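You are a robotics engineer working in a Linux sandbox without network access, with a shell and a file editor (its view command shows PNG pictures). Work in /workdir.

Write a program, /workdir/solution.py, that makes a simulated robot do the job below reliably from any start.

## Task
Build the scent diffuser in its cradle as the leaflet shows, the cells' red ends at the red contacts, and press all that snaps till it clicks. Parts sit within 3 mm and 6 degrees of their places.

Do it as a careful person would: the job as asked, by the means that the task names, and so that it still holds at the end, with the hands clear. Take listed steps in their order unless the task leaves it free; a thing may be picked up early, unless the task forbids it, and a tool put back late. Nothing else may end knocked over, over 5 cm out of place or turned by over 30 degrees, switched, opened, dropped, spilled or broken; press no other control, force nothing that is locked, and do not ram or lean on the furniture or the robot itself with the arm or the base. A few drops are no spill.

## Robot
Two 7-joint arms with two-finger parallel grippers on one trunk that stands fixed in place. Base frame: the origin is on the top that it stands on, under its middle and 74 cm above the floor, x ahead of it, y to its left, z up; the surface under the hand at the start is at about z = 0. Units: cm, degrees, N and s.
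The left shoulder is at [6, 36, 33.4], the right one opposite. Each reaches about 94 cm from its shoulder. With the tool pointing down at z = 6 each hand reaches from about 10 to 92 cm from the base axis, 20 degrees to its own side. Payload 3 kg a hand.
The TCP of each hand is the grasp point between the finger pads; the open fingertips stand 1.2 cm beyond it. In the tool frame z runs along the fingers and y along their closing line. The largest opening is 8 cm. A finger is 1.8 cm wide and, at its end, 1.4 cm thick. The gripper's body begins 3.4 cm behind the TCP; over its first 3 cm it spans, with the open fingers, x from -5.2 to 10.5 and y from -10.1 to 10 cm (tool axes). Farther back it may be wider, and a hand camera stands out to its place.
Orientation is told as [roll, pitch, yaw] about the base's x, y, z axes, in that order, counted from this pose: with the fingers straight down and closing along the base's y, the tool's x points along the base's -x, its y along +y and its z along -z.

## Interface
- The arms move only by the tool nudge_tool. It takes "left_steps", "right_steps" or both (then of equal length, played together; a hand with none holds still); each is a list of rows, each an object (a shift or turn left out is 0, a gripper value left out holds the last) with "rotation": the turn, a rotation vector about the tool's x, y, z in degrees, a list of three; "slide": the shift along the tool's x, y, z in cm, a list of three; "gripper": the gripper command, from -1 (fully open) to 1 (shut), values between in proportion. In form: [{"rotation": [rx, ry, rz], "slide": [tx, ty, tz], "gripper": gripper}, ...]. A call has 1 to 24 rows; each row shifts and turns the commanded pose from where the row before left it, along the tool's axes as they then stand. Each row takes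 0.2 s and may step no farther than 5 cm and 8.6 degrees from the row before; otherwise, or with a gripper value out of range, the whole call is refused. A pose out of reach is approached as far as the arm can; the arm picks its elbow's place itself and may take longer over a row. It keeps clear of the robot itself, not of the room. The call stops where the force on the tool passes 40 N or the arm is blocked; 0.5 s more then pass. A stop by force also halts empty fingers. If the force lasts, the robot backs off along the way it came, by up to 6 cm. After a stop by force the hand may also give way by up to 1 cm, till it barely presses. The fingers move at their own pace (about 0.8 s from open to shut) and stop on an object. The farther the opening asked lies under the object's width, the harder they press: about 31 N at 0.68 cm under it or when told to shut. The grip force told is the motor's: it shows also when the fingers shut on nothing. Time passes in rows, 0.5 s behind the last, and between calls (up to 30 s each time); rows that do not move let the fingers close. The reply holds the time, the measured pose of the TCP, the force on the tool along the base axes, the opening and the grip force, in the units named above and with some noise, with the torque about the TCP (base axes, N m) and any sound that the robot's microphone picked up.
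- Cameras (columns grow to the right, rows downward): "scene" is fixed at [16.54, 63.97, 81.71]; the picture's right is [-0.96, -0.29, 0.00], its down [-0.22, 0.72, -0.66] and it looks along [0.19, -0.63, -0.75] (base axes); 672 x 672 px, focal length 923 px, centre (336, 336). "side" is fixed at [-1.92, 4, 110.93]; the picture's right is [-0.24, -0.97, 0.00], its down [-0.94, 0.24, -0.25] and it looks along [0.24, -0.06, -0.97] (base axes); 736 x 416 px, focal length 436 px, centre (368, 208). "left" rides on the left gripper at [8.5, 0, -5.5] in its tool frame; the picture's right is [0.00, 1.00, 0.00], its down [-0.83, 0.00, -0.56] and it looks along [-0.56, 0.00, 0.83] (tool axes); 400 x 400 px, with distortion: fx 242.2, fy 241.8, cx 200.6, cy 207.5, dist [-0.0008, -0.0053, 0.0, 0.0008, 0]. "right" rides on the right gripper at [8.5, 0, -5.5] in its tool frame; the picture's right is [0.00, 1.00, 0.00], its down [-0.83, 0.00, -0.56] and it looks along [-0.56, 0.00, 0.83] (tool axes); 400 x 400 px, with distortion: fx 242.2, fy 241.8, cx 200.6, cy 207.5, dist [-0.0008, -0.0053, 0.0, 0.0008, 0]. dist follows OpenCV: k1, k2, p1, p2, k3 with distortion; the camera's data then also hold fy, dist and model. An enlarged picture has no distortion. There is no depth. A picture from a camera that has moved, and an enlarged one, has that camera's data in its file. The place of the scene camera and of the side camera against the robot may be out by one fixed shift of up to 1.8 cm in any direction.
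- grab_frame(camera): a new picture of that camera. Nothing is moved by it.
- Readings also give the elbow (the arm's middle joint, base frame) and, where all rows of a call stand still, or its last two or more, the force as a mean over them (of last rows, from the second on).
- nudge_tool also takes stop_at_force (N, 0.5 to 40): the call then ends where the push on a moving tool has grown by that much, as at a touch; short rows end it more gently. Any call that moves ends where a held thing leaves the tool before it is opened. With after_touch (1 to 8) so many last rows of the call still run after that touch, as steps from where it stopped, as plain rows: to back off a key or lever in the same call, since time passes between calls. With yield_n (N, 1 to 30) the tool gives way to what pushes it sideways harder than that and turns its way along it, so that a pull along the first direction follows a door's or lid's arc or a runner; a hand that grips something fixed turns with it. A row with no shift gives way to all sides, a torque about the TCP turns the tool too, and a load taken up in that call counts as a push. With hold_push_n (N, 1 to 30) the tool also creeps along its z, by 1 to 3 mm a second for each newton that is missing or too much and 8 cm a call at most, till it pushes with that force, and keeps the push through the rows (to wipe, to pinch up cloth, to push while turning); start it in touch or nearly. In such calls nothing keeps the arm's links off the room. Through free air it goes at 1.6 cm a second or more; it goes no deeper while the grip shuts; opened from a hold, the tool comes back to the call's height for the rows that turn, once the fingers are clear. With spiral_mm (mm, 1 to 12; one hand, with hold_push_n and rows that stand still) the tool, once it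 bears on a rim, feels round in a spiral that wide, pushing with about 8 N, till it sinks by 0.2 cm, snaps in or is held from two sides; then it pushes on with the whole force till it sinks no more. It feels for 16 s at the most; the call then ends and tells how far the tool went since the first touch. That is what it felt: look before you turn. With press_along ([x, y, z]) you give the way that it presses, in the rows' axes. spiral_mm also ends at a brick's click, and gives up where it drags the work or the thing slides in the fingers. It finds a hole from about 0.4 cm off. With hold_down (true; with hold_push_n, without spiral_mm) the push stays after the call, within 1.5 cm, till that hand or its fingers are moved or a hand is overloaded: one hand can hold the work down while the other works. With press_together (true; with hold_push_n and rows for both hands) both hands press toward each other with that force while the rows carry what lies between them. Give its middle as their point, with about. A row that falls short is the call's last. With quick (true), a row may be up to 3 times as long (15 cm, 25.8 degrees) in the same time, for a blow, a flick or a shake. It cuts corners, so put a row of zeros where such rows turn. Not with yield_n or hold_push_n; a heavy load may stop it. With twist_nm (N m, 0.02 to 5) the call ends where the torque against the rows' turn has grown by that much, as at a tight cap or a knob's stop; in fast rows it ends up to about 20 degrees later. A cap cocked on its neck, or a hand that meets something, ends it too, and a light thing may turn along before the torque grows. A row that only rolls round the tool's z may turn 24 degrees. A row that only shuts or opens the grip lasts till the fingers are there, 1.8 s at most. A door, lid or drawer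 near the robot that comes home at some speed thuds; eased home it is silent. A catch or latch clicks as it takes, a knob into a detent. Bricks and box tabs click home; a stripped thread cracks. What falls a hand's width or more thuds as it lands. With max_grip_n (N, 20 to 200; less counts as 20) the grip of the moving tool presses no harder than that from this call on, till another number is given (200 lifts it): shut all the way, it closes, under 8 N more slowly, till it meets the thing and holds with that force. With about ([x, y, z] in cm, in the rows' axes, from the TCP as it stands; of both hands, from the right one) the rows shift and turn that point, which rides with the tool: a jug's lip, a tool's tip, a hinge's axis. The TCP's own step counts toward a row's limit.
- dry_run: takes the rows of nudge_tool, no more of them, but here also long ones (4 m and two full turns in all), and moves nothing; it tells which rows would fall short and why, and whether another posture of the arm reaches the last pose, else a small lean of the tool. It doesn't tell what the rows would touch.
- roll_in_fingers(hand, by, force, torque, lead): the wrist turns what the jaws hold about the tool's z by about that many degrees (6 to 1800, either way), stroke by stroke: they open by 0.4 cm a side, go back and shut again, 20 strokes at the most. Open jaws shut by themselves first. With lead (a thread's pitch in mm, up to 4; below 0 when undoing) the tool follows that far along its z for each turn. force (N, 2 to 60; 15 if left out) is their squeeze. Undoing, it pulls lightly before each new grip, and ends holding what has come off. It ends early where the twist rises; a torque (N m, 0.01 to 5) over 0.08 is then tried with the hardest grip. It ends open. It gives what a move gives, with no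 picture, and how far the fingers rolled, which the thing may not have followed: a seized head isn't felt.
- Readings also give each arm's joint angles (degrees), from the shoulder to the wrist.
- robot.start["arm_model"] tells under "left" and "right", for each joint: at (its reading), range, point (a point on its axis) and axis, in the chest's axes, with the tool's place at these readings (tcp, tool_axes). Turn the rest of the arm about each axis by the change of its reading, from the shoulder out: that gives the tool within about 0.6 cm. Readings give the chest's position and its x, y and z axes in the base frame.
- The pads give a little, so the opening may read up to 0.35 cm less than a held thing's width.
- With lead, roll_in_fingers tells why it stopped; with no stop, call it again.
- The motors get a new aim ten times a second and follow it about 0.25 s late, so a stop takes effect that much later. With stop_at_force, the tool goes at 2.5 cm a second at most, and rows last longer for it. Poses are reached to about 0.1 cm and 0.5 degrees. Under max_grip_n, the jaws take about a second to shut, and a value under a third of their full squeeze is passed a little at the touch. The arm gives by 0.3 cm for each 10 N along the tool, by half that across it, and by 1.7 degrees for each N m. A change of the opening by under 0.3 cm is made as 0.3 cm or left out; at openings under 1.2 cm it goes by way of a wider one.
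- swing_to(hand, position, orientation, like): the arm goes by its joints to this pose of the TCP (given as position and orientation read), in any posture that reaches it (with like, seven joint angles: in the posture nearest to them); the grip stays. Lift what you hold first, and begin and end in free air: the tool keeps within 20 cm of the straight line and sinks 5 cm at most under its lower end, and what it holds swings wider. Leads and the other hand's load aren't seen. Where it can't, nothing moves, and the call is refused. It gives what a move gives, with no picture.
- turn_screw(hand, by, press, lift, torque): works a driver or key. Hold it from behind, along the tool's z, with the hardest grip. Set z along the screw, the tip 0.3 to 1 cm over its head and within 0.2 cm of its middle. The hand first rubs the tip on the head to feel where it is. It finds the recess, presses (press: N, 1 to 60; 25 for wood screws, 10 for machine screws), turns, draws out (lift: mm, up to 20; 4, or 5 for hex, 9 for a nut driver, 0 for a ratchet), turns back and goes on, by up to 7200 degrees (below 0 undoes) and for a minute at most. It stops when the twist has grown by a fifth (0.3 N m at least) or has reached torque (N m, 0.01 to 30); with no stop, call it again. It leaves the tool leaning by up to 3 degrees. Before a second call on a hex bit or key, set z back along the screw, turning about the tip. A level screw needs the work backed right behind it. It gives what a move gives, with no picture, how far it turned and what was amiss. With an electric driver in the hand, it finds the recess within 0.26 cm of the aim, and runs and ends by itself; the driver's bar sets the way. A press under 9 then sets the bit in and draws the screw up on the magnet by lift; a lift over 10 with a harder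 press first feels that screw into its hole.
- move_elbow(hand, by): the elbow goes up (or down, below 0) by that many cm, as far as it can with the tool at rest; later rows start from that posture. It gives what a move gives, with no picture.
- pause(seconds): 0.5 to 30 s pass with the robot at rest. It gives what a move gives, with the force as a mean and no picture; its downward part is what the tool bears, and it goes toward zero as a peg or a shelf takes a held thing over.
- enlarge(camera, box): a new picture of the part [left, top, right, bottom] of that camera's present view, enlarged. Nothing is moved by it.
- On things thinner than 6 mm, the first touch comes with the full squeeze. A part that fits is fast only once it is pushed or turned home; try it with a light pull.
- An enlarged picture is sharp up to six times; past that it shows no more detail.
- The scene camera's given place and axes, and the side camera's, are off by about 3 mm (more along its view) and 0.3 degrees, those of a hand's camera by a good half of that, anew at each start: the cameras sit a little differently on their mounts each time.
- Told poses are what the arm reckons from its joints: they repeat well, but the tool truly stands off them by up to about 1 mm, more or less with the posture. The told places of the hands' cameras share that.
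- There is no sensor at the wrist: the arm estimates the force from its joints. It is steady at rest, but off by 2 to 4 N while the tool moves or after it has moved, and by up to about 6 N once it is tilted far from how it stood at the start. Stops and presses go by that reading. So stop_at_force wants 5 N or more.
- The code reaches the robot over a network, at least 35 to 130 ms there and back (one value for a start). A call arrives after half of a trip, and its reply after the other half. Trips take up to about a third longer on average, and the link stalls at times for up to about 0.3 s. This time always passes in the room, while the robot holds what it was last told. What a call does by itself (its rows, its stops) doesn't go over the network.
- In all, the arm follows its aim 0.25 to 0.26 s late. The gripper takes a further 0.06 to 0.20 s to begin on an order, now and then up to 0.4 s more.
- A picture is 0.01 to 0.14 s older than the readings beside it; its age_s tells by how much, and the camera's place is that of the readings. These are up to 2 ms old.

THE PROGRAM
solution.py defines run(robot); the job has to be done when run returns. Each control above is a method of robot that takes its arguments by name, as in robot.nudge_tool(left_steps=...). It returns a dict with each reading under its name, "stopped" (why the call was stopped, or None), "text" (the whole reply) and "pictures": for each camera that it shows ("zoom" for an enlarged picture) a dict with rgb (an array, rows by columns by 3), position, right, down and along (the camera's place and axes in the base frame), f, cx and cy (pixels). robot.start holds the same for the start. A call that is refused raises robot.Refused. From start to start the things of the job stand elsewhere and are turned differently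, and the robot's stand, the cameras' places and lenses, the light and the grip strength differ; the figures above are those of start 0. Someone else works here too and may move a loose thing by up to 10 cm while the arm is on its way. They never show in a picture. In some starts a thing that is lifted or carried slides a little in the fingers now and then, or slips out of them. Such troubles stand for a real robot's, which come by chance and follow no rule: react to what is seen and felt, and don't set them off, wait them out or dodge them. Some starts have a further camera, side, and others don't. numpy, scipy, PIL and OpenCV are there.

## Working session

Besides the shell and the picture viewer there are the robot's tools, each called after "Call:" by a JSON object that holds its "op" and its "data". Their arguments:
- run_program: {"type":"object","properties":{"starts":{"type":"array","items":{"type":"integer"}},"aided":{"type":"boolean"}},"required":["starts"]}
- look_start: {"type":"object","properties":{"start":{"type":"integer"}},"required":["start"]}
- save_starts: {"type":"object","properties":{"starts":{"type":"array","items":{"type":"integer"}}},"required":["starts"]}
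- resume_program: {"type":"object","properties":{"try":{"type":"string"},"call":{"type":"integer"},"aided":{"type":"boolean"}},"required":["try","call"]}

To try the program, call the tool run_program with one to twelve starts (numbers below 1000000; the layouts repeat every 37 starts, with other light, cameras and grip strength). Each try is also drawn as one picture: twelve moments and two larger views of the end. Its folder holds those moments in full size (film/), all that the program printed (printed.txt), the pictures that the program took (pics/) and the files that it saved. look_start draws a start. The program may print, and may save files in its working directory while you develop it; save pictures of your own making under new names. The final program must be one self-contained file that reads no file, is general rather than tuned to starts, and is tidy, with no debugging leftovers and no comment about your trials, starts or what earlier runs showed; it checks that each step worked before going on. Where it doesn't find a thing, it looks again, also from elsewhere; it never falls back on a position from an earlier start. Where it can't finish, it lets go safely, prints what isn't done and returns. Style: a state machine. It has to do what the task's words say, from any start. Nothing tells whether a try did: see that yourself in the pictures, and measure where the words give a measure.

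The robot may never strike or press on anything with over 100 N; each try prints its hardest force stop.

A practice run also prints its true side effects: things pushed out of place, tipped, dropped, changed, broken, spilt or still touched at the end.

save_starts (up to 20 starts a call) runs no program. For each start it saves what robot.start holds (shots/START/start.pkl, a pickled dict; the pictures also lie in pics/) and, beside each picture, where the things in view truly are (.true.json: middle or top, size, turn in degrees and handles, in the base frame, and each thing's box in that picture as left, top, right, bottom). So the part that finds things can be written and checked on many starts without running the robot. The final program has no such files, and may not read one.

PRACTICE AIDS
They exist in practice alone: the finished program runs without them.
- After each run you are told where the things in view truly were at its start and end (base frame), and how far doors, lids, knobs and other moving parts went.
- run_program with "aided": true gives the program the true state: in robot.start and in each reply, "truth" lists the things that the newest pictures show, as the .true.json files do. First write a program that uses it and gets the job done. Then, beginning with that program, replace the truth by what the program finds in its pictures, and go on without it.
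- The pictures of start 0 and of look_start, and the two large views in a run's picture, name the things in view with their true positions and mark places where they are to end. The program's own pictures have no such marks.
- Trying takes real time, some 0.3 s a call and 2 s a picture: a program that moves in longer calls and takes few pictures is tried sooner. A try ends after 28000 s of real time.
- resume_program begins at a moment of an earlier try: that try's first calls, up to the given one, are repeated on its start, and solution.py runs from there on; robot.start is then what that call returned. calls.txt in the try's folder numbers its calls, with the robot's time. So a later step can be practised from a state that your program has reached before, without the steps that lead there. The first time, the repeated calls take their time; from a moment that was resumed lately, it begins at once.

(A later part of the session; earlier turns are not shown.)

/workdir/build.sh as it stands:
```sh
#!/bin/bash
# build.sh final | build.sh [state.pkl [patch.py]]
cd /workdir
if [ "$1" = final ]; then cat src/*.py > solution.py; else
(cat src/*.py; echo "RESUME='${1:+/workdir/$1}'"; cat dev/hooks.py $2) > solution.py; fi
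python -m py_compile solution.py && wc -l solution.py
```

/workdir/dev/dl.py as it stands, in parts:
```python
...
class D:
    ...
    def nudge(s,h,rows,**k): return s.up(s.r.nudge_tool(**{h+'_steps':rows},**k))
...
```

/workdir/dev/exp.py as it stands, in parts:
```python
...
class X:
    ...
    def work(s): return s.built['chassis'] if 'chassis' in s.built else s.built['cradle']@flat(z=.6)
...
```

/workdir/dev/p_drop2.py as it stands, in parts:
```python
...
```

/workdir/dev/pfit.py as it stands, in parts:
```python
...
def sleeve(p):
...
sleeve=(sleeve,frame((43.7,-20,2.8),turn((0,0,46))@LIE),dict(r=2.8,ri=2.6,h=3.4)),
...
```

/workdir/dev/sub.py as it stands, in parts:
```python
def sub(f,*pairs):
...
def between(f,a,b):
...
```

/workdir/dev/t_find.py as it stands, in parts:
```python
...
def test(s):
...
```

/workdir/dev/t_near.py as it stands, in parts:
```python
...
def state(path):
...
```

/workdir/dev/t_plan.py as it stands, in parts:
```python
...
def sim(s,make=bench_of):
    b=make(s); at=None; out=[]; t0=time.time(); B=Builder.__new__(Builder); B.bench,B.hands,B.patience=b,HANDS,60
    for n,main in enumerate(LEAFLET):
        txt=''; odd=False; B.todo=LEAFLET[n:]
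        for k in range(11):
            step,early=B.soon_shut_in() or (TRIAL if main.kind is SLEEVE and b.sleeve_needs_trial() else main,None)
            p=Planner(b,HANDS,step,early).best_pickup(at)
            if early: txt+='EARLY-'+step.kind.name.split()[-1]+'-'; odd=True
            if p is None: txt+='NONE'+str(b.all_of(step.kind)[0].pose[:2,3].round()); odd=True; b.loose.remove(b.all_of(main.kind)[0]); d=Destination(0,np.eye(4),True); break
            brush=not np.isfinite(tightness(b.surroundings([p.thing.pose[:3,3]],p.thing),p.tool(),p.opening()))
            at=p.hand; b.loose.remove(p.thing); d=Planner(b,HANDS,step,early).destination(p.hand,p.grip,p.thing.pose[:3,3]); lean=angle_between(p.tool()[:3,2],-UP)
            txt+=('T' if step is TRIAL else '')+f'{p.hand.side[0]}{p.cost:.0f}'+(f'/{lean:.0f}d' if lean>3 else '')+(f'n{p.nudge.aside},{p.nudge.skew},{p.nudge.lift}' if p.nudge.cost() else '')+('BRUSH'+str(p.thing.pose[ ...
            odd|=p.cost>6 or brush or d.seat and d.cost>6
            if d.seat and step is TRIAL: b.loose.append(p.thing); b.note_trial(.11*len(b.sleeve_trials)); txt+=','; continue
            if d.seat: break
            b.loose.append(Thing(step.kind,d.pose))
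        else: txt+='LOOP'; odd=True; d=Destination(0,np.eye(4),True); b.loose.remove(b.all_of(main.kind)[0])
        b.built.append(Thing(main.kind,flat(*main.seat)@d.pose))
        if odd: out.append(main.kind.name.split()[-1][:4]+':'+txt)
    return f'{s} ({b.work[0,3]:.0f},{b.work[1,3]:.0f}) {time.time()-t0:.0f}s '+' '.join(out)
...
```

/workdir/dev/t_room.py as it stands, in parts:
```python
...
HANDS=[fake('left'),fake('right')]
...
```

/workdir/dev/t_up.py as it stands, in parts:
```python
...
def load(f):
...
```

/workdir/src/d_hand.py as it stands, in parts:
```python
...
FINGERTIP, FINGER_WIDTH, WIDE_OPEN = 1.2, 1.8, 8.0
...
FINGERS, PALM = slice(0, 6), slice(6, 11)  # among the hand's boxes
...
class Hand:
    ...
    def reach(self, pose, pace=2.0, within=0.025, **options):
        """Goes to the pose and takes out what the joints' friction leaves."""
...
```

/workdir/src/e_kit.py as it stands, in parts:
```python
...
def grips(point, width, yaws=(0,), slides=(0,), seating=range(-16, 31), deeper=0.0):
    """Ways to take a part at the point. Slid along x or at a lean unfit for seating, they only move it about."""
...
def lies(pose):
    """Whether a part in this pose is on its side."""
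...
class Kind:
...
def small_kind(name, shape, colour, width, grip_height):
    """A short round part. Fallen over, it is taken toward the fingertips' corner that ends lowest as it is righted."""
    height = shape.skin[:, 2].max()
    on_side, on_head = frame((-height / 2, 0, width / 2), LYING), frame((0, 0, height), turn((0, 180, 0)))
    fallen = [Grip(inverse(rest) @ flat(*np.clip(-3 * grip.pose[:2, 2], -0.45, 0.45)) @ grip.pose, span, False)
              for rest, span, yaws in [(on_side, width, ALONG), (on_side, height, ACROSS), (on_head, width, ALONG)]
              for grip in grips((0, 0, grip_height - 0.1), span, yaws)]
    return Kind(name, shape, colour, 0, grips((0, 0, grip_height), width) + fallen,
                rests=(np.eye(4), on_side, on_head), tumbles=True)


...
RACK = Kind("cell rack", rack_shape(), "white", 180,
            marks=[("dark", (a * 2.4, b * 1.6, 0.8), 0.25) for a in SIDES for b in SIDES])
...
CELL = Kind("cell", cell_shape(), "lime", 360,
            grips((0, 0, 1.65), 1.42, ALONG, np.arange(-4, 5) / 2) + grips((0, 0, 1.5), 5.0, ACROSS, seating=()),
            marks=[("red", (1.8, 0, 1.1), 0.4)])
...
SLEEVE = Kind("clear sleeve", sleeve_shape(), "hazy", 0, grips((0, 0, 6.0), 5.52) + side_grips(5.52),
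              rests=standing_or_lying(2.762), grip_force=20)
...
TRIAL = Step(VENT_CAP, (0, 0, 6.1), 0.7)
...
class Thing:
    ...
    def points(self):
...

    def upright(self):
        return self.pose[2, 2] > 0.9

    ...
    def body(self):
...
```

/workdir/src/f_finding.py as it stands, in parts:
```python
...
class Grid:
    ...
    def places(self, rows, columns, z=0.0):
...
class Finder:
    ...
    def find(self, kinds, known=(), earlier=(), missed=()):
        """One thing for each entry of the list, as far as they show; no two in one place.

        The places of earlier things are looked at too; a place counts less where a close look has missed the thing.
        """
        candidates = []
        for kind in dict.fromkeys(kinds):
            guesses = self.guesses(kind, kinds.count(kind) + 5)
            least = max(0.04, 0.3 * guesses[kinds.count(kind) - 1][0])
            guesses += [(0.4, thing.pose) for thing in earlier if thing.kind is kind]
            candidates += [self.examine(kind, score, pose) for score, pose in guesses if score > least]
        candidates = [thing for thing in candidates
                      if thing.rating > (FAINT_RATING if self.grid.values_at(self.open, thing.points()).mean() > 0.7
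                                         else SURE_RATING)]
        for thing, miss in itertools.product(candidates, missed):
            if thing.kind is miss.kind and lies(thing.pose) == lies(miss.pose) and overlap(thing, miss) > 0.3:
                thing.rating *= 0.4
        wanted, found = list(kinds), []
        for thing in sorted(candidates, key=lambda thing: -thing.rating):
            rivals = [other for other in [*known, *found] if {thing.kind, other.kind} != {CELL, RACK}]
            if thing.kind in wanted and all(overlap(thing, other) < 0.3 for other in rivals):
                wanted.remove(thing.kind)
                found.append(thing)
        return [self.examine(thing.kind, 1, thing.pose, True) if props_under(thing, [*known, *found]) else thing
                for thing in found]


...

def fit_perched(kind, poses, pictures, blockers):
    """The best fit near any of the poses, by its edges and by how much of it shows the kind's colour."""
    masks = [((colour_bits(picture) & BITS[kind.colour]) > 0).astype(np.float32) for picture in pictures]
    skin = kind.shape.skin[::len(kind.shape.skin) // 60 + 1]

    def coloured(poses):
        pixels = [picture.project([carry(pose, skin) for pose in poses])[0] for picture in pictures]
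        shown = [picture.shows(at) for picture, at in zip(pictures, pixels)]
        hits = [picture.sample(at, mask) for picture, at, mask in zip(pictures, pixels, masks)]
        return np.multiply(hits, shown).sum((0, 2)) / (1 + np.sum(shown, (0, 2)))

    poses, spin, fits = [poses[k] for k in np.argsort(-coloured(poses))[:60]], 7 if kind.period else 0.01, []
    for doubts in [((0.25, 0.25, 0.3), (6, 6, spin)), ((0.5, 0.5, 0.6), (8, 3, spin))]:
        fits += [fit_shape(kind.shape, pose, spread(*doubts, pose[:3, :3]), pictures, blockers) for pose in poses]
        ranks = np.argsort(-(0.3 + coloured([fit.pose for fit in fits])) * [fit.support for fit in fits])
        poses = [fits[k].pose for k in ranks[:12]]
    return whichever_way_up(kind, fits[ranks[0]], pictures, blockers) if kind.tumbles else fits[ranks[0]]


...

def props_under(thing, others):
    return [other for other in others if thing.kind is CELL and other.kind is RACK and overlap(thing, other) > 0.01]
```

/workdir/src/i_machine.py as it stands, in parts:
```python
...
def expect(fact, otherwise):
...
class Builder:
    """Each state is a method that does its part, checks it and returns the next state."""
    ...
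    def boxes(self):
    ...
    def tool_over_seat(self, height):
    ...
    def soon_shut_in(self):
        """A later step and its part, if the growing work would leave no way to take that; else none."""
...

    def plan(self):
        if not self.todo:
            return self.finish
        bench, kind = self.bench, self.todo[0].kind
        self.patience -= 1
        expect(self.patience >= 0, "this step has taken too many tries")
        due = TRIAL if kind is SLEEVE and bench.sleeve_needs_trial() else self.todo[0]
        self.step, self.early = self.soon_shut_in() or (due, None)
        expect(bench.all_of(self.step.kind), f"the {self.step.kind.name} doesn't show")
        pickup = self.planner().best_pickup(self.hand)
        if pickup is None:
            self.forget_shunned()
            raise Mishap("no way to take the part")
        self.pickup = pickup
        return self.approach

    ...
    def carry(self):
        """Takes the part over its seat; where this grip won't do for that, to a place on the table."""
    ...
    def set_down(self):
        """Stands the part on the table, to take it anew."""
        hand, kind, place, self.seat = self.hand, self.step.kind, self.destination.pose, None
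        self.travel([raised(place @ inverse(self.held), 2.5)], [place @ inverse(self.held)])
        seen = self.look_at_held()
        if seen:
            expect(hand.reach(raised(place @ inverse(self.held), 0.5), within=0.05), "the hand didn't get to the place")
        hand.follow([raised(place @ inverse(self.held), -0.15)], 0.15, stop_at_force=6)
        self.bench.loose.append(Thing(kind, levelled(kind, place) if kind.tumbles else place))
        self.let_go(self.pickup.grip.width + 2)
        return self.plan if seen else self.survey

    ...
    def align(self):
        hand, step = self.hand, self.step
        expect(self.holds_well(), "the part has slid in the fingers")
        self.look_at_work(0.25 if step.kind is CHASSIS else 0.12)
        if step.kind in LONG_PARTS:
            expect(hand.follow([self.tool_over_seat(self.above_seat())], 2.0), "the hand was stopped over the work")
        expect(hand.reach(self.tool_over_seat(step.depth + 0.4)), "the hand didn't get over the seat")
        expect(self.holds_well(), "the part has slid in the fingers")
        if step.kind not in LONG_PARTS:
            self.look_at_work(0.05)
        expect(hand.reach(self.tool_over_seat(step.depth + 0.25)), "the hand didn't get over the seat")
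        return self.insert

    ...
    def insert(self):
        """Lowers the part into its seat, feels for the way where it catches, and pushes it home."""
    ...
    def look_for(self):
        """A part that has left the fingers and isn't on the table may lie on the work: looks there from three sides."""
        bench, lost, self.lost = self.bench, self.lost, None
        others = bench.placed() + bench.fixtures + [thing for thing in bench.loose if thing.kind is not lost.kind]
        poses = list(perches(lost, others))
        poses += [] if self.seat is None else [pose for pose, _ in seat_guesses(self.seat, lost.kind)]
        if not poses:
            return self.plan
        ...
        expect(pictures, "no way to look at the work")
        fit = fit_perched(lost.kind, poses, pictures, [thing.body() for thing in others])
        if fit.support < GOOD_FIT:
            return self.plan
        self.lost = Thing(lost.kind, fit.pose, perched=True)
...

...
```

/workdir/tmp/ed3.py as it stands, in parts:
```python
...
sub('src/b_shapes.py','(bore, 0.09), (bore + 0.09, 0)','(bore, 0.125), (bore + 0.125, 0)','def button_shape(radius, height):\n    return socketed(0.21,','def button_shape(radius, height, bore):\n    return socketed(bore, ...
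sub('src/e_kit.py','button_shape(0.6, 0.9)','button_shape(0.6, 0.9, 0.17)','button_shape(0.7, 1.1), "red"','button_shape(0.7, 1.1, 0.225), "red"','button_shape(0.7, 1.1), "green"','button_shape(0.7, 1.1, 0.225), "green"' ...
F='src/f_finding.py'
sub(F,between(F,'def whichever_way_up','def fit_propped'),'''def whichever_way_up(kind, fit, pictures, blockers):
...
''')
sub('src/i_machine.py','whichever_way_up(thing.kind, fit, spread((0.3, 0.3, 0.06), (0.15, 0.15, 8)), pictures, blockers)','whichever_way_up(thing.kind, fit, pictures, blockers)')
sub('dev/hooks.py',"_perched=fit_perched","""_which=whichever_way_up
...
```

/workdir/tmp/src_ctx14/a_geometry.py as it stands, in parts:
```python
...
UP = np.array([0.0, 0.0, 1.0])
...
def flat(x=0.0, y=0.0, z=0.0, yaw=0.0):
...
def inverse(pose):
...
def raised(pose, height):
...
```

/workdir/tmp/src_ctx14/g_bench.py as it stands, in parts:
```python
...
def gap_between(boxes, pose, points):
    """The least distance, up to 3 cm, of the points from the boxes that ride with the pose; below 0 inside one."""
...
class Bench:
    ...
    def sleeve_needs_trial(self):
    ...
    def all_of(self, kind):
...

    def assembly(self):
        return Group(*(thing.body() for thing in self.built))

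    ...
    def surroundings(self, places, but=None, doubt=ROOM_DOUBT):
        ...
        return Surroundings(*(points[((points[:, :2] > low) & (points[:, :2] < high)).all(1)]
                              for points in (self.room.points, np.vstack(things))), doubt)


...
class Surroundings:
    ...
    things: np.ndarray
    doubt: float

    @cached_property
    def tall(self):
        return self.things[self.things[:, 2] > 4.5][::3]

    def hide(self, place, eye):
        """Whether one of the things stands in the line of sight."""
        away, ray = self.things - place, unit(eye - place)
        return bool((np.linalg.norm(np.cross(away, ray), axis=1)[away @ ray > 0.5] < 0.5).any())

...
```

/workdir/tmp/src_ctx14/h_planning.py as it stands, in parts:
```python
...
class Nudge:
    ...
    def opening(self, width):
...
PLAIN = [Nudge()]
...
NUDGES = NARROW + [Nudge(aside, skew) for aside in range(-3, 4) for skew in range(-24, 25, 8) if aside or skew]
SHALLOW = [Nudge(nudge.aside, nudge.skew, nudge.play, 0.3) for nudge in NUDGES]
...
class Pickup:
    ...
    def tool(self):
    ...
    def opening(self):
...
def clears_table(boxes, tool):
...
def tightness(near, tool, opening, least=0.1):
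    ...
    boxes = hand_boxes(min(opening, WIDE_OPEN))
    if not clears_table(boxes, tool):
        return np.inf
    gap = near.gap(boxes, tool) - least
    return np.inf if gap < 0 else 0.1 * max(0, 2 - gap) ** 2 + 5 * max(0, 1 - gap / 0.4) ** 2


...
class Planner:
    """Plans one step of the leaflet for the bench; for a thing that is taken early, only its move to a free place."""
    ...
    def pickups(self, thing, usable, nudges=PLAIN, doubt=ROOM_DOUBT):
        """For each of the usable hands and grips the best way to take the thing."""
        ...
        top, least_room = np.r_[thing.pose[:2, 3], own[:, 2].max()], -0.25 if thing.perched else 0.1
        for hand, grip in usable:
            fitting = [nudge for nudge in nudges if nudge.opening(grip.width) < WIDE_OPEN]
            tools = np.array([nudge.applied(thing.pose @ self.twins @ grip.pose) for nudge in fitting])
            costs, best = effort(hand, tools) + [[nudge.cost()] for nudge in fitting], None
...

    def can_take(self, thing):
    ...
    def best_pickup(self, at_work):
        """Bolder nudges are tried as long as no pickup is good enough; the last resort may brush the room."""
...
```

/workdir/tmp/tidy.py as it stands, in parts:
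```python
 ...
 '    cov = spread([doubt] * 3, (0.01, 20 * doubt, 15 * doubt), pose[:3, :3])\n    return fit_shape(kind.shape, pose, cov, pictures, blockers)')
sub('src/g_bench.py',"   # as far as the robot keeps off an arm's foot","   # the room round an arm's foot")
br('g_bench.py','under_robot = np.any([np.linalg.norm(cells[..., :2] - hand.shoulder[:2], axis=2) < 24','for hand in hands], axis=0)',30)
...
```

View /workdir/tmp/v.png

```text
The path /workdir/tmp/v.png does not exist. Please provide a valid path.
```

```bash
cd /workdir/dev && sed -i '1a import pickle\ndef unpack(d): return Picture(dict(d,rgb=cv2.imdecode(d["rgb"],1)),d["pose"],(hand_shape(d["opening"]),d["tool"]))' t_near.py && python t_near.py
```

```text
[ 44.712 -11.837   2.762]
[(0.44, array([75.  , 63.25])), (0.42, array([42.25, -8.75])), (0.32, array([75.25, 66.5 ])), (0.3, array([74.5, 65.5])), (0.27, array([73.5, 64.5])), (0.26, array([73.25, 62.75]))]
0.331949383020401 [42.138 -8.705  0.   ] 0.37398275620570554
[(0.45, array([42.25, -8.75])), (0.3, array([75.25, 66.5 ])), (0.27, array([75.25, 63.  ])), (0.26, array([75. , 65.5])), (0.25, array([73.25, 64.25])), (0.25, array([74., 65.]))]
0.27443623542785645 [42.211 -8.789  0.   ] 0.45783059310976776
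[(0.17, array([42.  , -8.75])), (0.15, array([ 32., -20.])), (0.1, array([ 32.75, -19.25])), (0.07, array([ 35.75, -17.  ]))]
0.28256869316101074 [42.136 -8.768  0.   ] 0.43786738492236105
```

View /workdir/tmp/v.png

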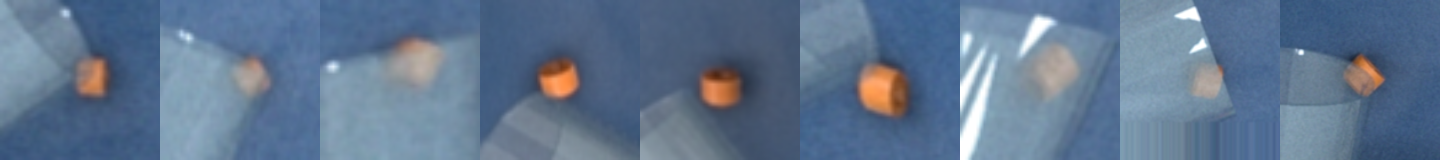

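```bash
cd /workdir && python - <<'EOF'
import sys; sys.path.insert(0,'dev')
from sub import *
sub('src/f_finding.py','''            rivals = [other for other in [*known, *found] if {thing.kind, other.kind} != {CELL, RACK}]
''','''            rivals = [other for other in [*known, *found] if not (may_touch(thing, other) or may_touch(other, thing))]
''','''def props_under(thing, others):
''','''def may_touch(thing, other):
    """A cell may lie on its rack, and a small part under the bulge of the sleeve."""
    return (thing.kind is CELL and other.kind is RACK) or (thing.kind.tumbles and other.kind is SLEEVE)


def props_under(thing, others):
''','''def fit_perched(kind, poses, pictures, blockers):
    """The best fit near any of the poses, by its edges and by how much of it shows the kind's colour."""
''','''def fit_perched(kind, poses, pictures, others):
    """The best fit near any of the poses, by its edges and its colour, that isn't one of the other things."""
    blockers = [other.body() for other in others]
    taken = np.array([other.middle() for other in others if other.kind.tumbles or other.kind is kind] + [-9 * UP])
''','''        ranks = np.argsort(-(0.3 + coloured([fit.pose for fit in fits])) * [fit.support for fit in fits])
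''','''        for fit in fits:
            fit.support *= np.linalg.norm(taken - Thing(kind, fit.pose).middle(), axis=1).min() > 0.8
        ranks = np.argsort(-(0.3 + coloured([fit.pose for fit in fits])) * [fit.support for fit in fits])
''')
sub('src/e_kit.py','''    def upright(self):
''','''    def middle(self):
        return carry(self.pose, self.kind.height / 2 * UP)

    def upright(self):
''')
sub('src/i_machine.py','''        fit = fit_perched(lost.kind, poses, pictures, [thing.body() for thing in others])
''','''        fit = fit_perched(lost.kind, poses, pictures, others)
''','''    def plan(self):
''','''    def in_the_way(self):
        """After failed tries: a later step and its part, if that lies hard by the part that is due; else none."""
        due = self.bench.all_of(self.todo[0].kind)
        if len(due) == 1 and self.failed_pickups:
            near = cKDTree(due[0].points()[:, :2])
            for step in self.todo[1:]:
                for thing in self.bench.all_of(step.kind):
                    if thing is not due[0] and near.query(thing.points()[:, :2])[0].min() < 2.0:
                        return step, thing
        return None

    def plan(self):
''')
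EOF
grep -n "^import\|^from" src/a_geometry.py; grep -n "class Fit" -A22 src/c_fitting.py
```

```text
9:import itertools
10:from collections import Counter
11:from contextlib import suppress
12:from copy import copy
13:from dataclasses import dataclass, field
14:from functools import cache, cached_property, reduce
16:import cv2
17:import numpy as np
18:from scipy import ndimage
19:from scipy.spatial import ConvexHull
20:from scipy.spatial.transform import Rotation
37:class Fit:
38-    pose: np.ndarray
39-    cov: np.ndarray
40-    support: float = 0.0
41-    count: int = 0
42-
43-    def evidence(self):
44-        """For comparing poses that show different edges: each counts for the fit where it is seen, else against it."""
45-        return self.count * (self.support - 0.3)
46-
47-
48-@dataclass
49-class Crossings:
50-    """For each visible edge point: the picture's edges across it, in cm, and how a step of the pose moves it."""
51-    offsets: np.ndarray
52-    strengths: np.ndarray
53-    levers: np.ndarray
54-    pixel: np.ndarray
55-    index: np.ndarray
56-
57-    def agreement(self, steps, blur):
58-        width = np.maximum(blur, 1.1 * self.pixel).astype(np.float32)[:, None, None]
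59-        moved = (self.levers @ steps.T).astype(np.float32)[:, None, :]
```

```bash
cd /workdir && python - <<'EOF'
import sys; sys.path.insert(0,'dev')
from sub import *
sub('src/i_machine.py',between('src/i_machine.py','    def in_the_way(self):','    def plan(self):'),'''    def in_the_way(self, due):
        """A later step and its part, if that leaves no way to take the part that is due; else none."""
        bench, kinds = self.bench, [step.kind for step in self.todo]
        for thing, other in itertools.product(bench.all_of(due.kind), bench.loose):
            if other is not thing and np.linalg.norm(other.middle() - thing.middle()) < 15:
                if any(map(Planner(bench, self.hands, due).can_take, bench.all_of(due.kind))):
                    break
                step = self.todo[kinds.index(other.kind)]
                if (Planner(bench.without(other), self.hands, due).can_take(thing)
                        and Planner(bench, self.hands, step).can_take(other)):
                    return step, other
        return None

''','''        self.step, self.early = self.soon_shut_in() or (due, None)
''','''        self.step, self.early = self.soon_shut_in() or self.in_the_way(due) or (due, None)
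''')
sub('src/i_machine.py',between('src/i_machine.py','    def in_the_way(self, due):','    def plan(self):'),'''    def in_the_way(self, due):
        """A later step and its part, if that leaves no way to take the part that is due; else none."""
        bench, kinds = self.bench, [step.kind for step in self.todo]
        if not any(map(Planner(bench, self.hands, due).can_take, bench.all_of(due.kind))):
            for thing, other in itertools.product(bench.all_of(due.kind), bench.loose):
                if other is not thing and np.linalg.norm(other.middle() - thing.middle()) < 15:
                    step = self.todo[kinds.index(other.kind)]
                    if (Planner(bench.without(other), self.hands, due).can_take(thing)
                            and Planner(bench, self.hands, step).can_take(other)):
                        return step, other
        return None

''','''            expect(hand.reach(raised(place @ inverse(self.held), 0.5), within=0.05), "the hand didn't get to the place")
''','''            there = hand.reach(raised(place @ inverse(self.held), 0.5), 0.4, 0.05, stop_at_force=10)
            expect(there, "the hand didn't get to the place")
''','''        expect(hand.reach(self.tool_over_seat(step.depth + 0.4)), "the hand didn't get over the seat")
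''','''        there = hand.reach(self.tool_over_seat(step.depth + 0.4), 0.4, stop_at_force=10)
        expect(there, "the hand didn't get over the seat")
''')
sub('src/g_bench.py','''    def assembly(self):
''','''    def without(self, thing):
        bench = copy(self)
        bench.loose = [other for other in self.loose if other is not thing]
        return bench

    def assembly(self):
''')
sub('dev/t_plan.py','''step,early=B.soon_shut_in() or (TRIAL if main.kind is SLEEVE and b.sleeve_needs_trial() else main,None)''','''due=TRIAL if main.kind is SLEEVE and b.sleeve_needs_trial() else main; w=B.in_the_way(due); txt+='WAY'*bool(w); step,early=B.soon_shut_in() or w or (due,None)''')
EOF
cd dev; cat > t_near2.py <<'EOF'
from t_near import *
for f in ('060_start3001/state_312.pkl','060_start3005/state_600.pkl'):
    b,todo=state(f); B=Builder.__new__(Builder); B.bench,B.hands,B.patience,B.todo=b,HANDS,55,todo; t0=time.time()
    w=B.in_the_way(todo[0]); print(f,w and w[1].kind.name,time.time()-t0)
    if w: p=Planner(b,HANDS,*w).best_pickup(None); print(p.cost,p.tool()[:3,3])
# parts that lie against the cradle
rng=np.random.default_rng(0)
for f in ('060_start3010/state_*.pkl','060_start3028/state_*.pkl'):
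    S={}
    for g in glob.glob('/workdir/runs/'+f): S[17-pickle.load(open(g,'rb'))['todo']]=g.split('runs/')[1]
    for n in (3,9,11):
        b,todo=state(S[n]); kind=todo[0].kind; b.loose=[]; out=''
        for rest in kind.rests[:2]:
            for gap in (0.0,.2,.5):
                ok=0
                for k in range(8):
                    r=kind.grips[0].width/2+.1*lies(rest); side=rng.choice([-1,1]); x=rng.uniform(-9,9)
                    pose=b.work@flat(x,side*(3.645+r+gap),-.6,rng.uniform(0,360))@rest; t=Thing(kind,pose); b.loose=[t]
                    P=Planner(b,HANDS,todo[0]); ok+=any(True for nudges in (PLAIN,NUDGES,SHALLOW) for _ in P.pickups(t,P.all_holds,nudges))
                out+=f' {ok}'
            out+=' |'
        print(f[:13],kind.name,out,flush=True)
EOF
time python t_near2.py
```

```text
Still running in the background as job /tmp/bash_jobs.1000/b7cab35b6231 (pid 21617).
```

```bash
cat /tmp/bash_jobs.1000/b7cab35b6231/stdout /tmp/bash_jobs.1000/b7cab35b6231/stderr; ps aux | grep python | head -5
```

```text
agent    21642  0.0  0.0   4320  2636 ?        S    03:44   0:00 grep python
```

```bash
kill -- -$(cat /tmp/bash_jobs.1000/b7cab35b6231/pid); cd /workdir/dev; timeout -s INT 150 python -u t_near2.py 2>&1 | tail -22 | cut -c1-170
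```

```text
           ~~~^^^^^^^^^^^^^^^^^^^^^^^^^^^^^^^^^^^^^^^^^^^^^^^^^^^^^^^^^^^^^^^^^^^^^^^
  File "/workdir/src/h_planning.py", line 144, in can_take
    return any(pickup.cost < FAIR_COST for nudges in (PLAIN, NUDGES, SHALLOW)
               for pickup in self.pickups(thing, self.all_holds, nudges))
  File "/workdir/src/h_planning.py", line 145, in <genexpr>
    for pickup in self.pickups(thing, self.all_holds, nudges))
                  ~~~~~~~~~~~~^^^^^^^^^^^^^^^^^^^^^^^^^^^^^^^
  File "/workdir/src/h_planning.py", line 136, in pickups
    cost += tightness(near, tools[n, k], grip.width) / 2
            ~~~~~~~~~^^^^^^^^^^^^^^^^^^^^^^^^^^^^^^^
  File "/workdir/src/h_planning.py", line 101, in tightness
    gap = near.gap(boxes, tool) - least
          ~~~~~~~~^^^^^^^^^^^^^
  File "/workdir/src/g_bench.py", line 171, in gap
    return min(gap_between(boxes, pose, room) - self.doubt, gap_between(boxes, pose, things),
                                                            ~~~~~~~~~~~^^^^^^^^^^^^^^^^^^^^^
  File "/workdir/src/g_bench.py", line 82, in gap_between
    distance = np.linalg.norm(np.maximum(outside, 0), axis=2) + np.minimum(outside.max(2), 0)
                                                                           ~~~~~~~~~~~^^^
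    return umr_maximum(a, axis, None, out, keepdims, initial, where)
KeyboardInterrupt
```

```bash
cd /workdir && python - <<'EOF'
import sys; sys.path.insert(0,'dev')
from sub import *
sub('src/h_planning.py','''        for hand, grip in usable:
            fitting = [nudge for nudge in nudges if nudge.opening(grip.width) < WIDE_OPEN]
''','''        if thing.upright() and not thing.kind.period:
            nudges = [nudge for nudge in nudges if not nudge.skew]
        for hand, grip in usable:
            fitting = [nudge for nudge in nudges if nudge.opening(grip.width) < WIDE_OPEN]
''','''    if not clears_table(boxes, tool):
        return np.inf
    gap''','''    if not clears_table(boxes, tool) or gap_between(boxes[FINGERS], tool, near.nearest) < least:
        return np.inf
    gap''')
sub('src/g_bench.py','''                              for points in (self.room.points, np.vstack(things))), doubt)
''','''                              for points in (self.room.points, np.vstack(things))), doubt, places[0])
''','''    doubt: float

''','''    doubt: float
    place: np.ndarray

    @cached_property
    def nearest(self):
        """A few points for a quick first test."""
        points = self.things[np.linalg.norm(self.things - self.place, axis=1) < 6]
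        return points[::len(points) // 300 + 1]

''')
EOF
cd dev; time timeout -s INT 500 python -u t_near2.py 2>&1 | tail -22 | cut -c1-170
```

```text
060_start3001/state_312.pkl clear sleeve 4.530701398849487
1.4851389604283385 [ 40.304 -10.746   2.762]
060_start3005/state_600.pkl green key cap 6.824223279953003
11.62026365883401 [24.464  6.272  1.933]
060_start3010 fan retainer  5 8 8 | 7 8 8 |
060_start3010 red key cap  4 5 8 | 7 7 8 |
060_start3010 speed knob  8 8 8 | 8 8 8 |
060_start3028 fan retainer  4 8 8 | 7 7 8 |
060_start3028 red key cap  7 6 8 | 7 7 8 |
060_start3028 speed knob  8 8 8 | 7 8 8 |
real	4m26.460s
user	4m25.977s
sys	0m0.537s
```

```bash
cd /workdir && python - <<'EOF'
import sys; sys.path.insert(0,'dev')
from sub import *
sub('src/e_kit.py','''    return Kind(name, shape, colour, 0, grips((0, 0, grip_height), width) + fallen,
''','''    off_centre = [grip for grip in grips((0, 0, grip_height), width, slides=(-0.5, 0.5)) if grip.pose[2, 2] < -0.95]
    return Kind(name, shape, colour, 0, grips((0, 0, grip_height), width) + off_centre + fallen,
''')
EOF
cd dev; sed -i 's/for rest in kind.rests\[:2\]/for rest in kind.rests[:1]/; s/for n in (3,9,11)/for n in (3,9)/' t_near2.py; time timeout -s INT 300 python -u t_near2.py 2>&1 | tail -22 | cut -c1-170
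```

```text
060_start3001/state_312.pkl clear sleeve 9.475234270095825
1.4851389604283385 [ 40.304 -10.746   2.762]
060_start3005/state_600.pkl None 0.054490089416503906
060_start3010 fan retainer  8 8 8 |
060_start3010 red key cap  8 8 8 |
060_start3028 fan retainer  8 8 8 |
060_start3028 red key cap  8 8 8 |
real	0m22.752s
user	0m21.629s
sys	0m1.178s
```

```bash
cd /workdir/dev; (time python t_plan.py) > ../tmp/plan14.txt 2>&1; cut -c1-200 ../tmp/plan14.txt | awk 'NF>3 || /real/' | head -50
```

```text
112 (30,-46) 21s cap:r6/30dn-2,0,0>2
1002 (30,-46) 25s hatc:r7/30dn-2,8,0>2
1009 (30,-26) 35s cap:l9/22dn1,0,0>2
2018 (29,-36) 15s chas:EARLY-fan-r3/46d~,l1>2
1020 (30,14) 35s cell:WAYEARLY-cup-l0~,l0~,r0>1
97 (29,4) 25s cell:l8/31dn0,0,0.3>2
1027 (25,9) 75s reta:l2/8dn-3,0,0BRUSH[60. 35.]>2
real	9m15.020s
```

```bash
cd /workdir && awk 'length>120 {print FILENAME": "FNR}' src/*.py; ./build.sh "" dev/p_drop2.py
```

```text
2543 solution.py
```

Call:
{"op": "run_program", "data": {"starts": [3001,3005,3022,1020,3034,3039], "aided": true}}

```text
start 3001: the program ran to its end; ended at 2316 s after 2038 calls; force stops 0; side effects: none; picture: runs/061_start3001/film.png
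truly, at the start (base frame, cm): diffuser chassis middle [15.9, 14.3, 1.6], turned -31.0 degrees; small fan middle [49.5, -10.2, 0.5], turned -20.0 degrees; circuit board middle [42.5, 19.3, 1.4], turned 74.0 degrees; filter pad middle [49.5, -23.0, 0.5], turned 169.0 degrees; scented tube bundle middle [41.8, -28.9, 3.4], turned 116.0 degrees; fan retainer middle [21.1, -15.3, 0.5], turned 93.0 degrees; fan retainer middle [37.5, -4.3, 0.5], turned 22.0 degrees; battery cell middle [45.1, 4.2, 0.7], turned -123.0 degrees; battery cell middle [56.8, 13.7, 0.7], turned -82.0 degrees; diffuser cover middle [12.4, -13.7, 1.7], turned -81.0 degrees; battery hatch middle [57.1, 25.8, 0.8], turned -176.0 degrees; speed knob middle [31.4, 24.8, 0.8], turned -155.0 degrees; green key cap middle [35.6, 8.2, 0.6], turned -7.0 degrees; red key cap middle [45.4, -41.0, 0.6], turned 167.0 degrees; turret cup middle [32.6, -27.6, 1.7], turned 82.0 degrees; clear sleeve middle [39.8, -12.8, 2.8], turned -92.0 degrees
truly, at the end (base frame, cm): diffuser chassis middle [29.5, -6.0, 2.2], turned -90.0 degrees; small fan middle [29.6, -11.4, 2.6], turned -90.0 degrees; circuit board middle [29.5, -5.9, 4.0], turned -91.0 degrees; filter pad middle [29.6, -11.5, 4.9], turned -41.0 degrees; scented tube bundle middle [29.6, -11.5, 8.9], turned 126.0 degrees; fan retainer middle [27.9, -9.9, 3.6], turned 113.0 degrees; battery cell middle [30.7, -0.4, 2.9], turned -90.0 degrees; battery cell middle [28.4, -0.4, 2.9], turned -91.0 degrees; diffuser cover middle [29.5, -6.0, 3.2], turned -90.0 degrees; battery hatch middle [29.6, -0.4, 4.8], turned 90.0 degrees; speed knob middle [30.3, -5.9, 5.3], turned -67.0 degrees; green key cap middle [28.3, -4.8, 5.1], turned -14.0 degrees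; red key cap middle [28.2, -7.0, 5.1], turned 135.0 degrees; turret cup middle [29.5, -11.5, 6.1], turned 49.0 degrees; clear sleeve middle [29.5, -11.5, 9.7], turned -28.0 degrees; vent cap middle [29.5, -11.5, 13.5], turned -162.0 degrees
The diffuser is built.

start 3005: the program ran to its end; ended at 2160 s after 2043 calls; force stops 0; side effects: none; picture: runs/061_start3005/film.png
truly, at the start (base frame, cm): diffuser chassis middle [11.6, 19.5, 1.6], turned -5.0 degrees; small fan middle [56.3, 42.7, 0.5], turned 67.0 degrees; circuit board middle [18.5, 45.0, 1.4], turned -131.0 degrees; filter pad middle [17.5, 3.1, 0.5], turned -121.0 degrees; scented tube bundle middle [39.7, -20.4, 3.4], turned 89.0 degrees; fan retainer middle [29.7, 36.8, 0.5], turned 110.0 degrees; fan retainer middle [38.1, 55.7, 0.5], turned -4.0 degrees; battery cell middle [35.0, 26.1, 0.7], turned -66.0 degrees; battery cell middle [29.4, 33.0, 0.7], turned -173.0 degrees; diffuser cover middle [20.3, -10.6, 1.7], turned 154.0 degrees; battery hatch middle [43.0, 36.6, 0.8], turned 136.0 degrees; speed knob middle [41.6, 26.0, 0.8], turned 135.0 degrees; green key cap middle [24.3, 6.3, 0.6], turned 129.0 degrees; red key cap middle [41.1, 4.7, 0.6], turned 85.0 degrees; turret cup middle [42.5, 12.5, 1.7], turned 141.0 degrees; clear sleeve middle [49.1, -6.3, 2.8], turned -39.0 degrees
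truly, at the end (base frame, cm): diffuser chassis middle [29.5, 14.0, 2.2], turned -90.0 degrees; small fan middle [29.5, 8.6, 2.6], turned 0.0 degrees; circuit board middle [29.6, 14.0, 4.0], turned -90.0 degrees; filter pad middle [29.5, 8.5, 4.9], turned -132.0 degrees; scented tube bundle middle [29.6, 8.5, 8.9], turned 126.0 degrees; fan retainer middle [31.1, 6.9, 3.6], turned 140.0 degrees; fan retainer middle [27.9, 10.1, 3.6], turned -134.0 degrees; battery cell middle [30.6, 19.6, 2.9], turned -90.0 degrees; battery cell middle [28.4, 19.6, 2.9], turned -90.0 degrees; diffuser cover middle [29.5, 14.0, 3.2], turned -90.0 degrees; battery hatch middle [29.5, 19.6, 4.8], turned 90.0 degrees; speed knob middle [30.4, 14.0, 5.3], turned 108.0 degrees; green key cap middle [28.3, 15.1, 5.1], turned -167.0 degrees; red key cap middle [28.3, 12.9, 5.1], turned 113.0 degrees; turret cup middle [29.5, 8.5, 6.1], turned 54.0 degrees; clear sleeve middle [29.5, 8.5, 9.7], turned 59.0 degrees
The diffuser is built.

start 3022: the program ran to its end; ended at 739 s after 818 calls; force stops 0; side effects: none; picture: runs/061_start3022/film.png
truly, at the start (base frame, cm): diffuser chassis middle [16.6, 16.7, 1.6], turned 25.0 degrees; small fan middle [23.4, 36.9, 0.5], turned -133.0 degrees; circuit board middle [41.6, 45.4, 1.4], turned 85.0 degrees; filter pad middle [44.8, -19.3, 0.5], turned -175.0 degrees; scented tube bundle middle [34.6, -17.7, 3.4], turned 111.0 degrees; fan retainer middle [44.8, 11.3, 0.5], turned -42.0 degrees; fan retainer middle [18.1, 26.4, 0.5], turned 79.0 degrees; battery cell middle [42.5, 4.1, 0.7], turned 58.0 degrees; battery cell middle [40.8, 16.2, 0.7], turned 31.0 degrees; diffuser cover middle [22.4, -22.2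, 1.7], turned -84.0 degrees; battery hatch middle [36.2, 33.8, 0.8], turned -107.0 degrees; speed knob middle [32.3, 23.1, 0.8], turned -75.0 degrees; green key cap middle [37.0, -3.4, 0.6], turned -110.0 degrees; red key cap middle [23.5, 3.8, 0.6], turned -7.0 degrees; turret cup middle [41.2, -35.4, 1.7], turned -17.0 degrees; clear sleeve middle [44.9, -11.6, 2.8], turned -115.0 degrees
truly, at the end (base frame, cm): diffuser chassis middle [29.5, 4.0, 2.2], turned -90.0 degrees; small fan middle [29.5, -1.5, 2.6], turned -180.0 degrees; circuit board middle [41.6, 45.4, 1.4], turned 85.0 degrees; filter pad middle [44.8, -19.3, 0.5], turned -175.0 degrees; scented tube bundle middle [34.6, -17.7, 3.4], turned 111.0 degrees; fan retainer middle [31.1, -3.1, 3.6], turned -42.0 degrees; fan retainer middle [37.7, -6.6, 0.6], turned -170.0 degrees; battery cell middle [42.5, 4.1, 0.7], turned 58.0 degrees; battery cell middle [40.8, 16.2, 0.7], turned 31.0 degrees; diffuser cover middle [22.4, -22.2, 1.7], turned -84.0 degrees; battery hatch middle [36.2, 33.8, 0.8], turned -107.0 degrees; speed knob middle [32.3, 23.1, 0.8], turned -75.0 degrees; green key cap middle [36.8, -3.1, 0.6], turned -106.0 degrees; red key cap middle [23.5, 3.8, 0.6], turned -7.0 degrees; turret cup middle [41.2, -35.4, 1.7], turned -17.0 degrees; clear sleeve middle [44.9, -11.6, 2.8], turned -115.0 degrees
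Not done: fan retainer, circuit board, cell, cell, cover, battery hatch, red key cap, green key cap, speed knob, filter pad, turret cup, tube bundle, clear sleeve, vent cap

start 1020: the program ran to its end; ended at 2391 s after 2220 calls; force stops 0; side effects: none; picture: runs/061_start1020/film.png
truly, at the start (base frame, cm): diffuser chassis middle [26.0, 29.6, 1.6], turned 54.0 degrees; small fan middle [42.3, 22.5, 0.5], turned 140.0 degrees; circuit board middle [22.5, 49.0, 1.4], turned -24.0 degrees; filter pad middle [52.2, -3.7, 0.5], turned 8.0 degrees; scented tube bundle middle [40.8, -18.5, 3.4], turned 93.0 degrees; fan retainer middle [36.1, 24.3, 0.5], turned 40.0 degrees; fan retainer middle [19.3, 11.9, 0.5], turned 29.0 degrees; battery cell middle [41.2, 36.8, 0.7], turned -29.0 degrees; battery cell middle [51.6, 29.0, 1.4], turned -90.0 degrees; diffuser cover middle [30.0, -19.1, 1.7], turned -113.0 degrees; battery hatch middle [49.0, 43.4, 0.8], turned -153.0 degrees; speed knob middle [32.3, 44.1, 0.8], turned 127.0 degrees; green key cap middle [25.8, 1.5, 0.6], turned 101.0 degrees; red key cap middle [31.2, -1.3, 0.6], turned 137.0 degrees; turret cup middle [50.7, 21.7, 1.7], turned 174.0 degrees; clear sleeve middle [47.9, 5.3, 2.8], turned -108.0 degrees
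truly, at the end (base frame, cm): diffuser chassis middle [29.5, 14.0, 2.2], turned -90.0 degrees; small fan middle [29.5, 8.6, 2.6], turned -180.0 degrees; circuit board middle [29.5, 14.1, 4.0], turned -90.0 degrees; filter pad middle [29.6, 8.5, 4.9], turned 94.0 degrees; scented tube bundle middle [29.6, 8.6, 8.9], turned 126.0 degrees; fan retainer middle [27.9, 10.1, 3.6], turned -145.0 degrees; battery cell middle [30.6, 19.6, 2.9], turned -90.0 degrees; battery cell middle [28.4, 19.6, 2.9], turned -90.0 degrees; diffuser cover middle [29.5, 14.0, 3.2], turned -90.0 degrees; battery hatch middle [29.5, 19.6, 4.8], turned -90.0 degrees; speed knob middle [30.3, 14.1, 5.3], turned 55.0 degrees; red key cap middle [28.2, 13.0, 5.1], turned 107.0 degrees; turret cup middle [29.5, 8.5, 6.1], turned 126.0 degrees; clear sleeve middle [29.5, 8.5, 9.7], turned -116.0 degrees; vent cap middle [29.5, 8.5, 13.5], turned 126.0 degrees; wedge cap middle [33.3, 70.0, 1.0], turned -30.0 degrees
The diffuser is built.

start 3034: the program ran to its end; ended at 2060 s after 1802 calls; force stops 0; side effects: none; picture: runs/061_start3034/film.png
truly, at the start (base frame, cm): diffuser chassis middle [15.6, 13.9, 1.6], turned 117.0 degrees; small fan middle [48.7, 0.5, 0.5], turned 138.0 degrees; circuit board middle [31.3, 12.1, 1.4], turned -80.0 degrees; filter pad middle [10.3, -16.5, 0.5], turned -90.0 degrees; scented tube bundle middle [47.0, -35.9, 3.4], turned 119.0 degrees; fan retainer middle [42.5, -5.5, 0.5], turned -102.0 degrees; fan retainer middle [53.1, 12.9, 0.5], turned -128.0 degrees; battery cell middle [43.0, 8.9, 0.7], turned 102.0 degrees; battery cell middle [42.7, 16.7, 0.7], turned 81.0 degrees; diffuser cover middle [30.3, -39.5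, 1.7], turned 75.0 degrees; battery hatch middle [53.3, 27.5, 0.8], turned -177.0 degrees; speed knob middle [47.1, -11.5, 0.8], turned -176.0 degrees; green key cap middle [51.7, 18.9, 0.6], turned -67.0 degrees; red key cap middle [36.6, -0.7, 0.6], turned 150.0 degrees; turret cup middle [59.2, -31.3, 1.7], turned 145.0 degrees; clear sleeve middle [43.7, -20.0, 2.8], turned -44.0 degrees
truly, at the end (base frame, cm): diffuser chassis middle [29.5, -6.0, 2.2], turned -90.0 degrees; small fan middle [29.6, -11.5, 2.6], turned 90.0 degrees; circuit board middle [29.6, -6.0, 4.0], turned -90.0 degrees; filter pad middle [29.5, -11.4, 4.9], turned -122.0 degrees; scented tube bundle middle [29.6, -11.4, 8.9], turned -90.0 degrees; fan retainer middle [31.1, -13.1, 3.6], turned -22.0 degrees; battery cell middle [28.4, -0.4, 2.9], turned -90.0 degrees; battery cell middle [30.6, -0.4, 2.9], turned -90.0 degrees; diffuser cover middle [29.5, -6.0, 3.2], turned -90.0 degrees; battery hatch middle [29.5, -0.4, 4.8], turned 90.0 degrees; speed knob middle [30.4, -6.0, 5.3], turned 153.0 degrees; turret cup middle [29.6, -11.5, 6.1], turned 126.0 degrees; clear sleeve middle [29.6, -11.5, 9.7], turned 75.0 degrees; vent cap middle [29.6, -11.5, 13.5], turned -18.0 degrees; wedge cap middle [33.4, 63.2, 1.0], turned -70.0 degrees
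The diffuser is built.

start 3039: the program ran to its end; ended at 2324 s after 1674 calls; force stops 1, the hardest at 47 N; side effects: bn leaflet was pushed out of place; picture: runs/061_start3039/film.png
truly, at the start (base frame, cm): diffuser chassis middle [29.9, -11.2, 1.6], turned -90.0 degrees; small fan middle [39.1, 4.3, 0.5], turned 174.0 degrees; circuit board middle [39.9, -10.7, 1.4], turned -95.0 degrees; filter pad middle [28.7, -55.0, 0.5], turned 47.0 degrees; scented tube bundle middle [39.7, -69.8, 3.4], turned 110.0 degrees; fan retainer middle [57.3, -7.9, 0.5], turned -89.0 degrees; fan retainer middle [37.2, -25.4, 0.5], turned 41.0 degrees; battery cell middle [44.0, -18.3, 0.7], turned 65.0 degrees; battery cell middle [43.9, -36.2, 0.7], turned -100.0 degrees; diffuser cover middle [22.9, -68.6, 1.7], turned -166.0 degrees; battery hatch middle [12.4, -19.8, 0.8], turned 135.0 degrees; speed knob middle [36.6, -16.8, 0.8], turned -24.0 degrees; green key cap middle [37.0, -43.2, 0.6], turned 32.0 degrees; red key cap middle [44.6, -41.4, 0.6], turned -82.0 degrees; turret cup middle [15.8, -53.8, 1.7], turned 76.0 degrees; clear sleeve middle [42.7, -58.0, 2.8], turned -90.0 degrees
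truly, at the end (base frame, cm): diffuser chassis middle [29.6, -36.0, 2.2], turned -90.0 degrees; small fan middle [29.6, -41.5, 2.6], turned 91.0 degrees; circuit board middle [39.9, -10.7, 1.4], turned -95.0 degrees; filter pad middle [28.7, -55.0, 0.5], turned 47.0 degrees; scented tube bundle middle [39.7, -69.8, 3.4], turned 110.0 degrees; fan retainer middle [31.2, -43.1, 3.6], turned 125.0 degrees; fan retainer middle [28.0, -39.9, 3.7], turned 12.0 degrees; battery cell middle [44.0, -18.3, 0.7], turned 65.0 degrees; battery cell middle [43.9, -36.2, 0.7], turned -100.0 degrees; diffuser cover middle [22.9, -68.6, 1.7], turned -166.0 degrees; battery hatch middle [12.4, -19.8, 0.8], turned 135.0 degrees; speed knob middle [36.6, -16.8, 0.8], turned -24.0 degrees; green key cap middle [37.0, -43.2, 0.6], turned 32.0 degrees; red key cap middle [44.6, -41.4, 0.6], turned -82.0 degrees; turret cup middle [15.8, -53.8, 1.7], turned 76.0 degrees; clear sleeve middle [42.7, -58.0, 2.8], turned -90.0 degrees
Not done: fan retainer, circuit board, cell, cell, cover, battery hatch, red key cap, green key cap, speed knob, filter pad, turret cup, tube bundle, clear sleeve, vent cap
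```

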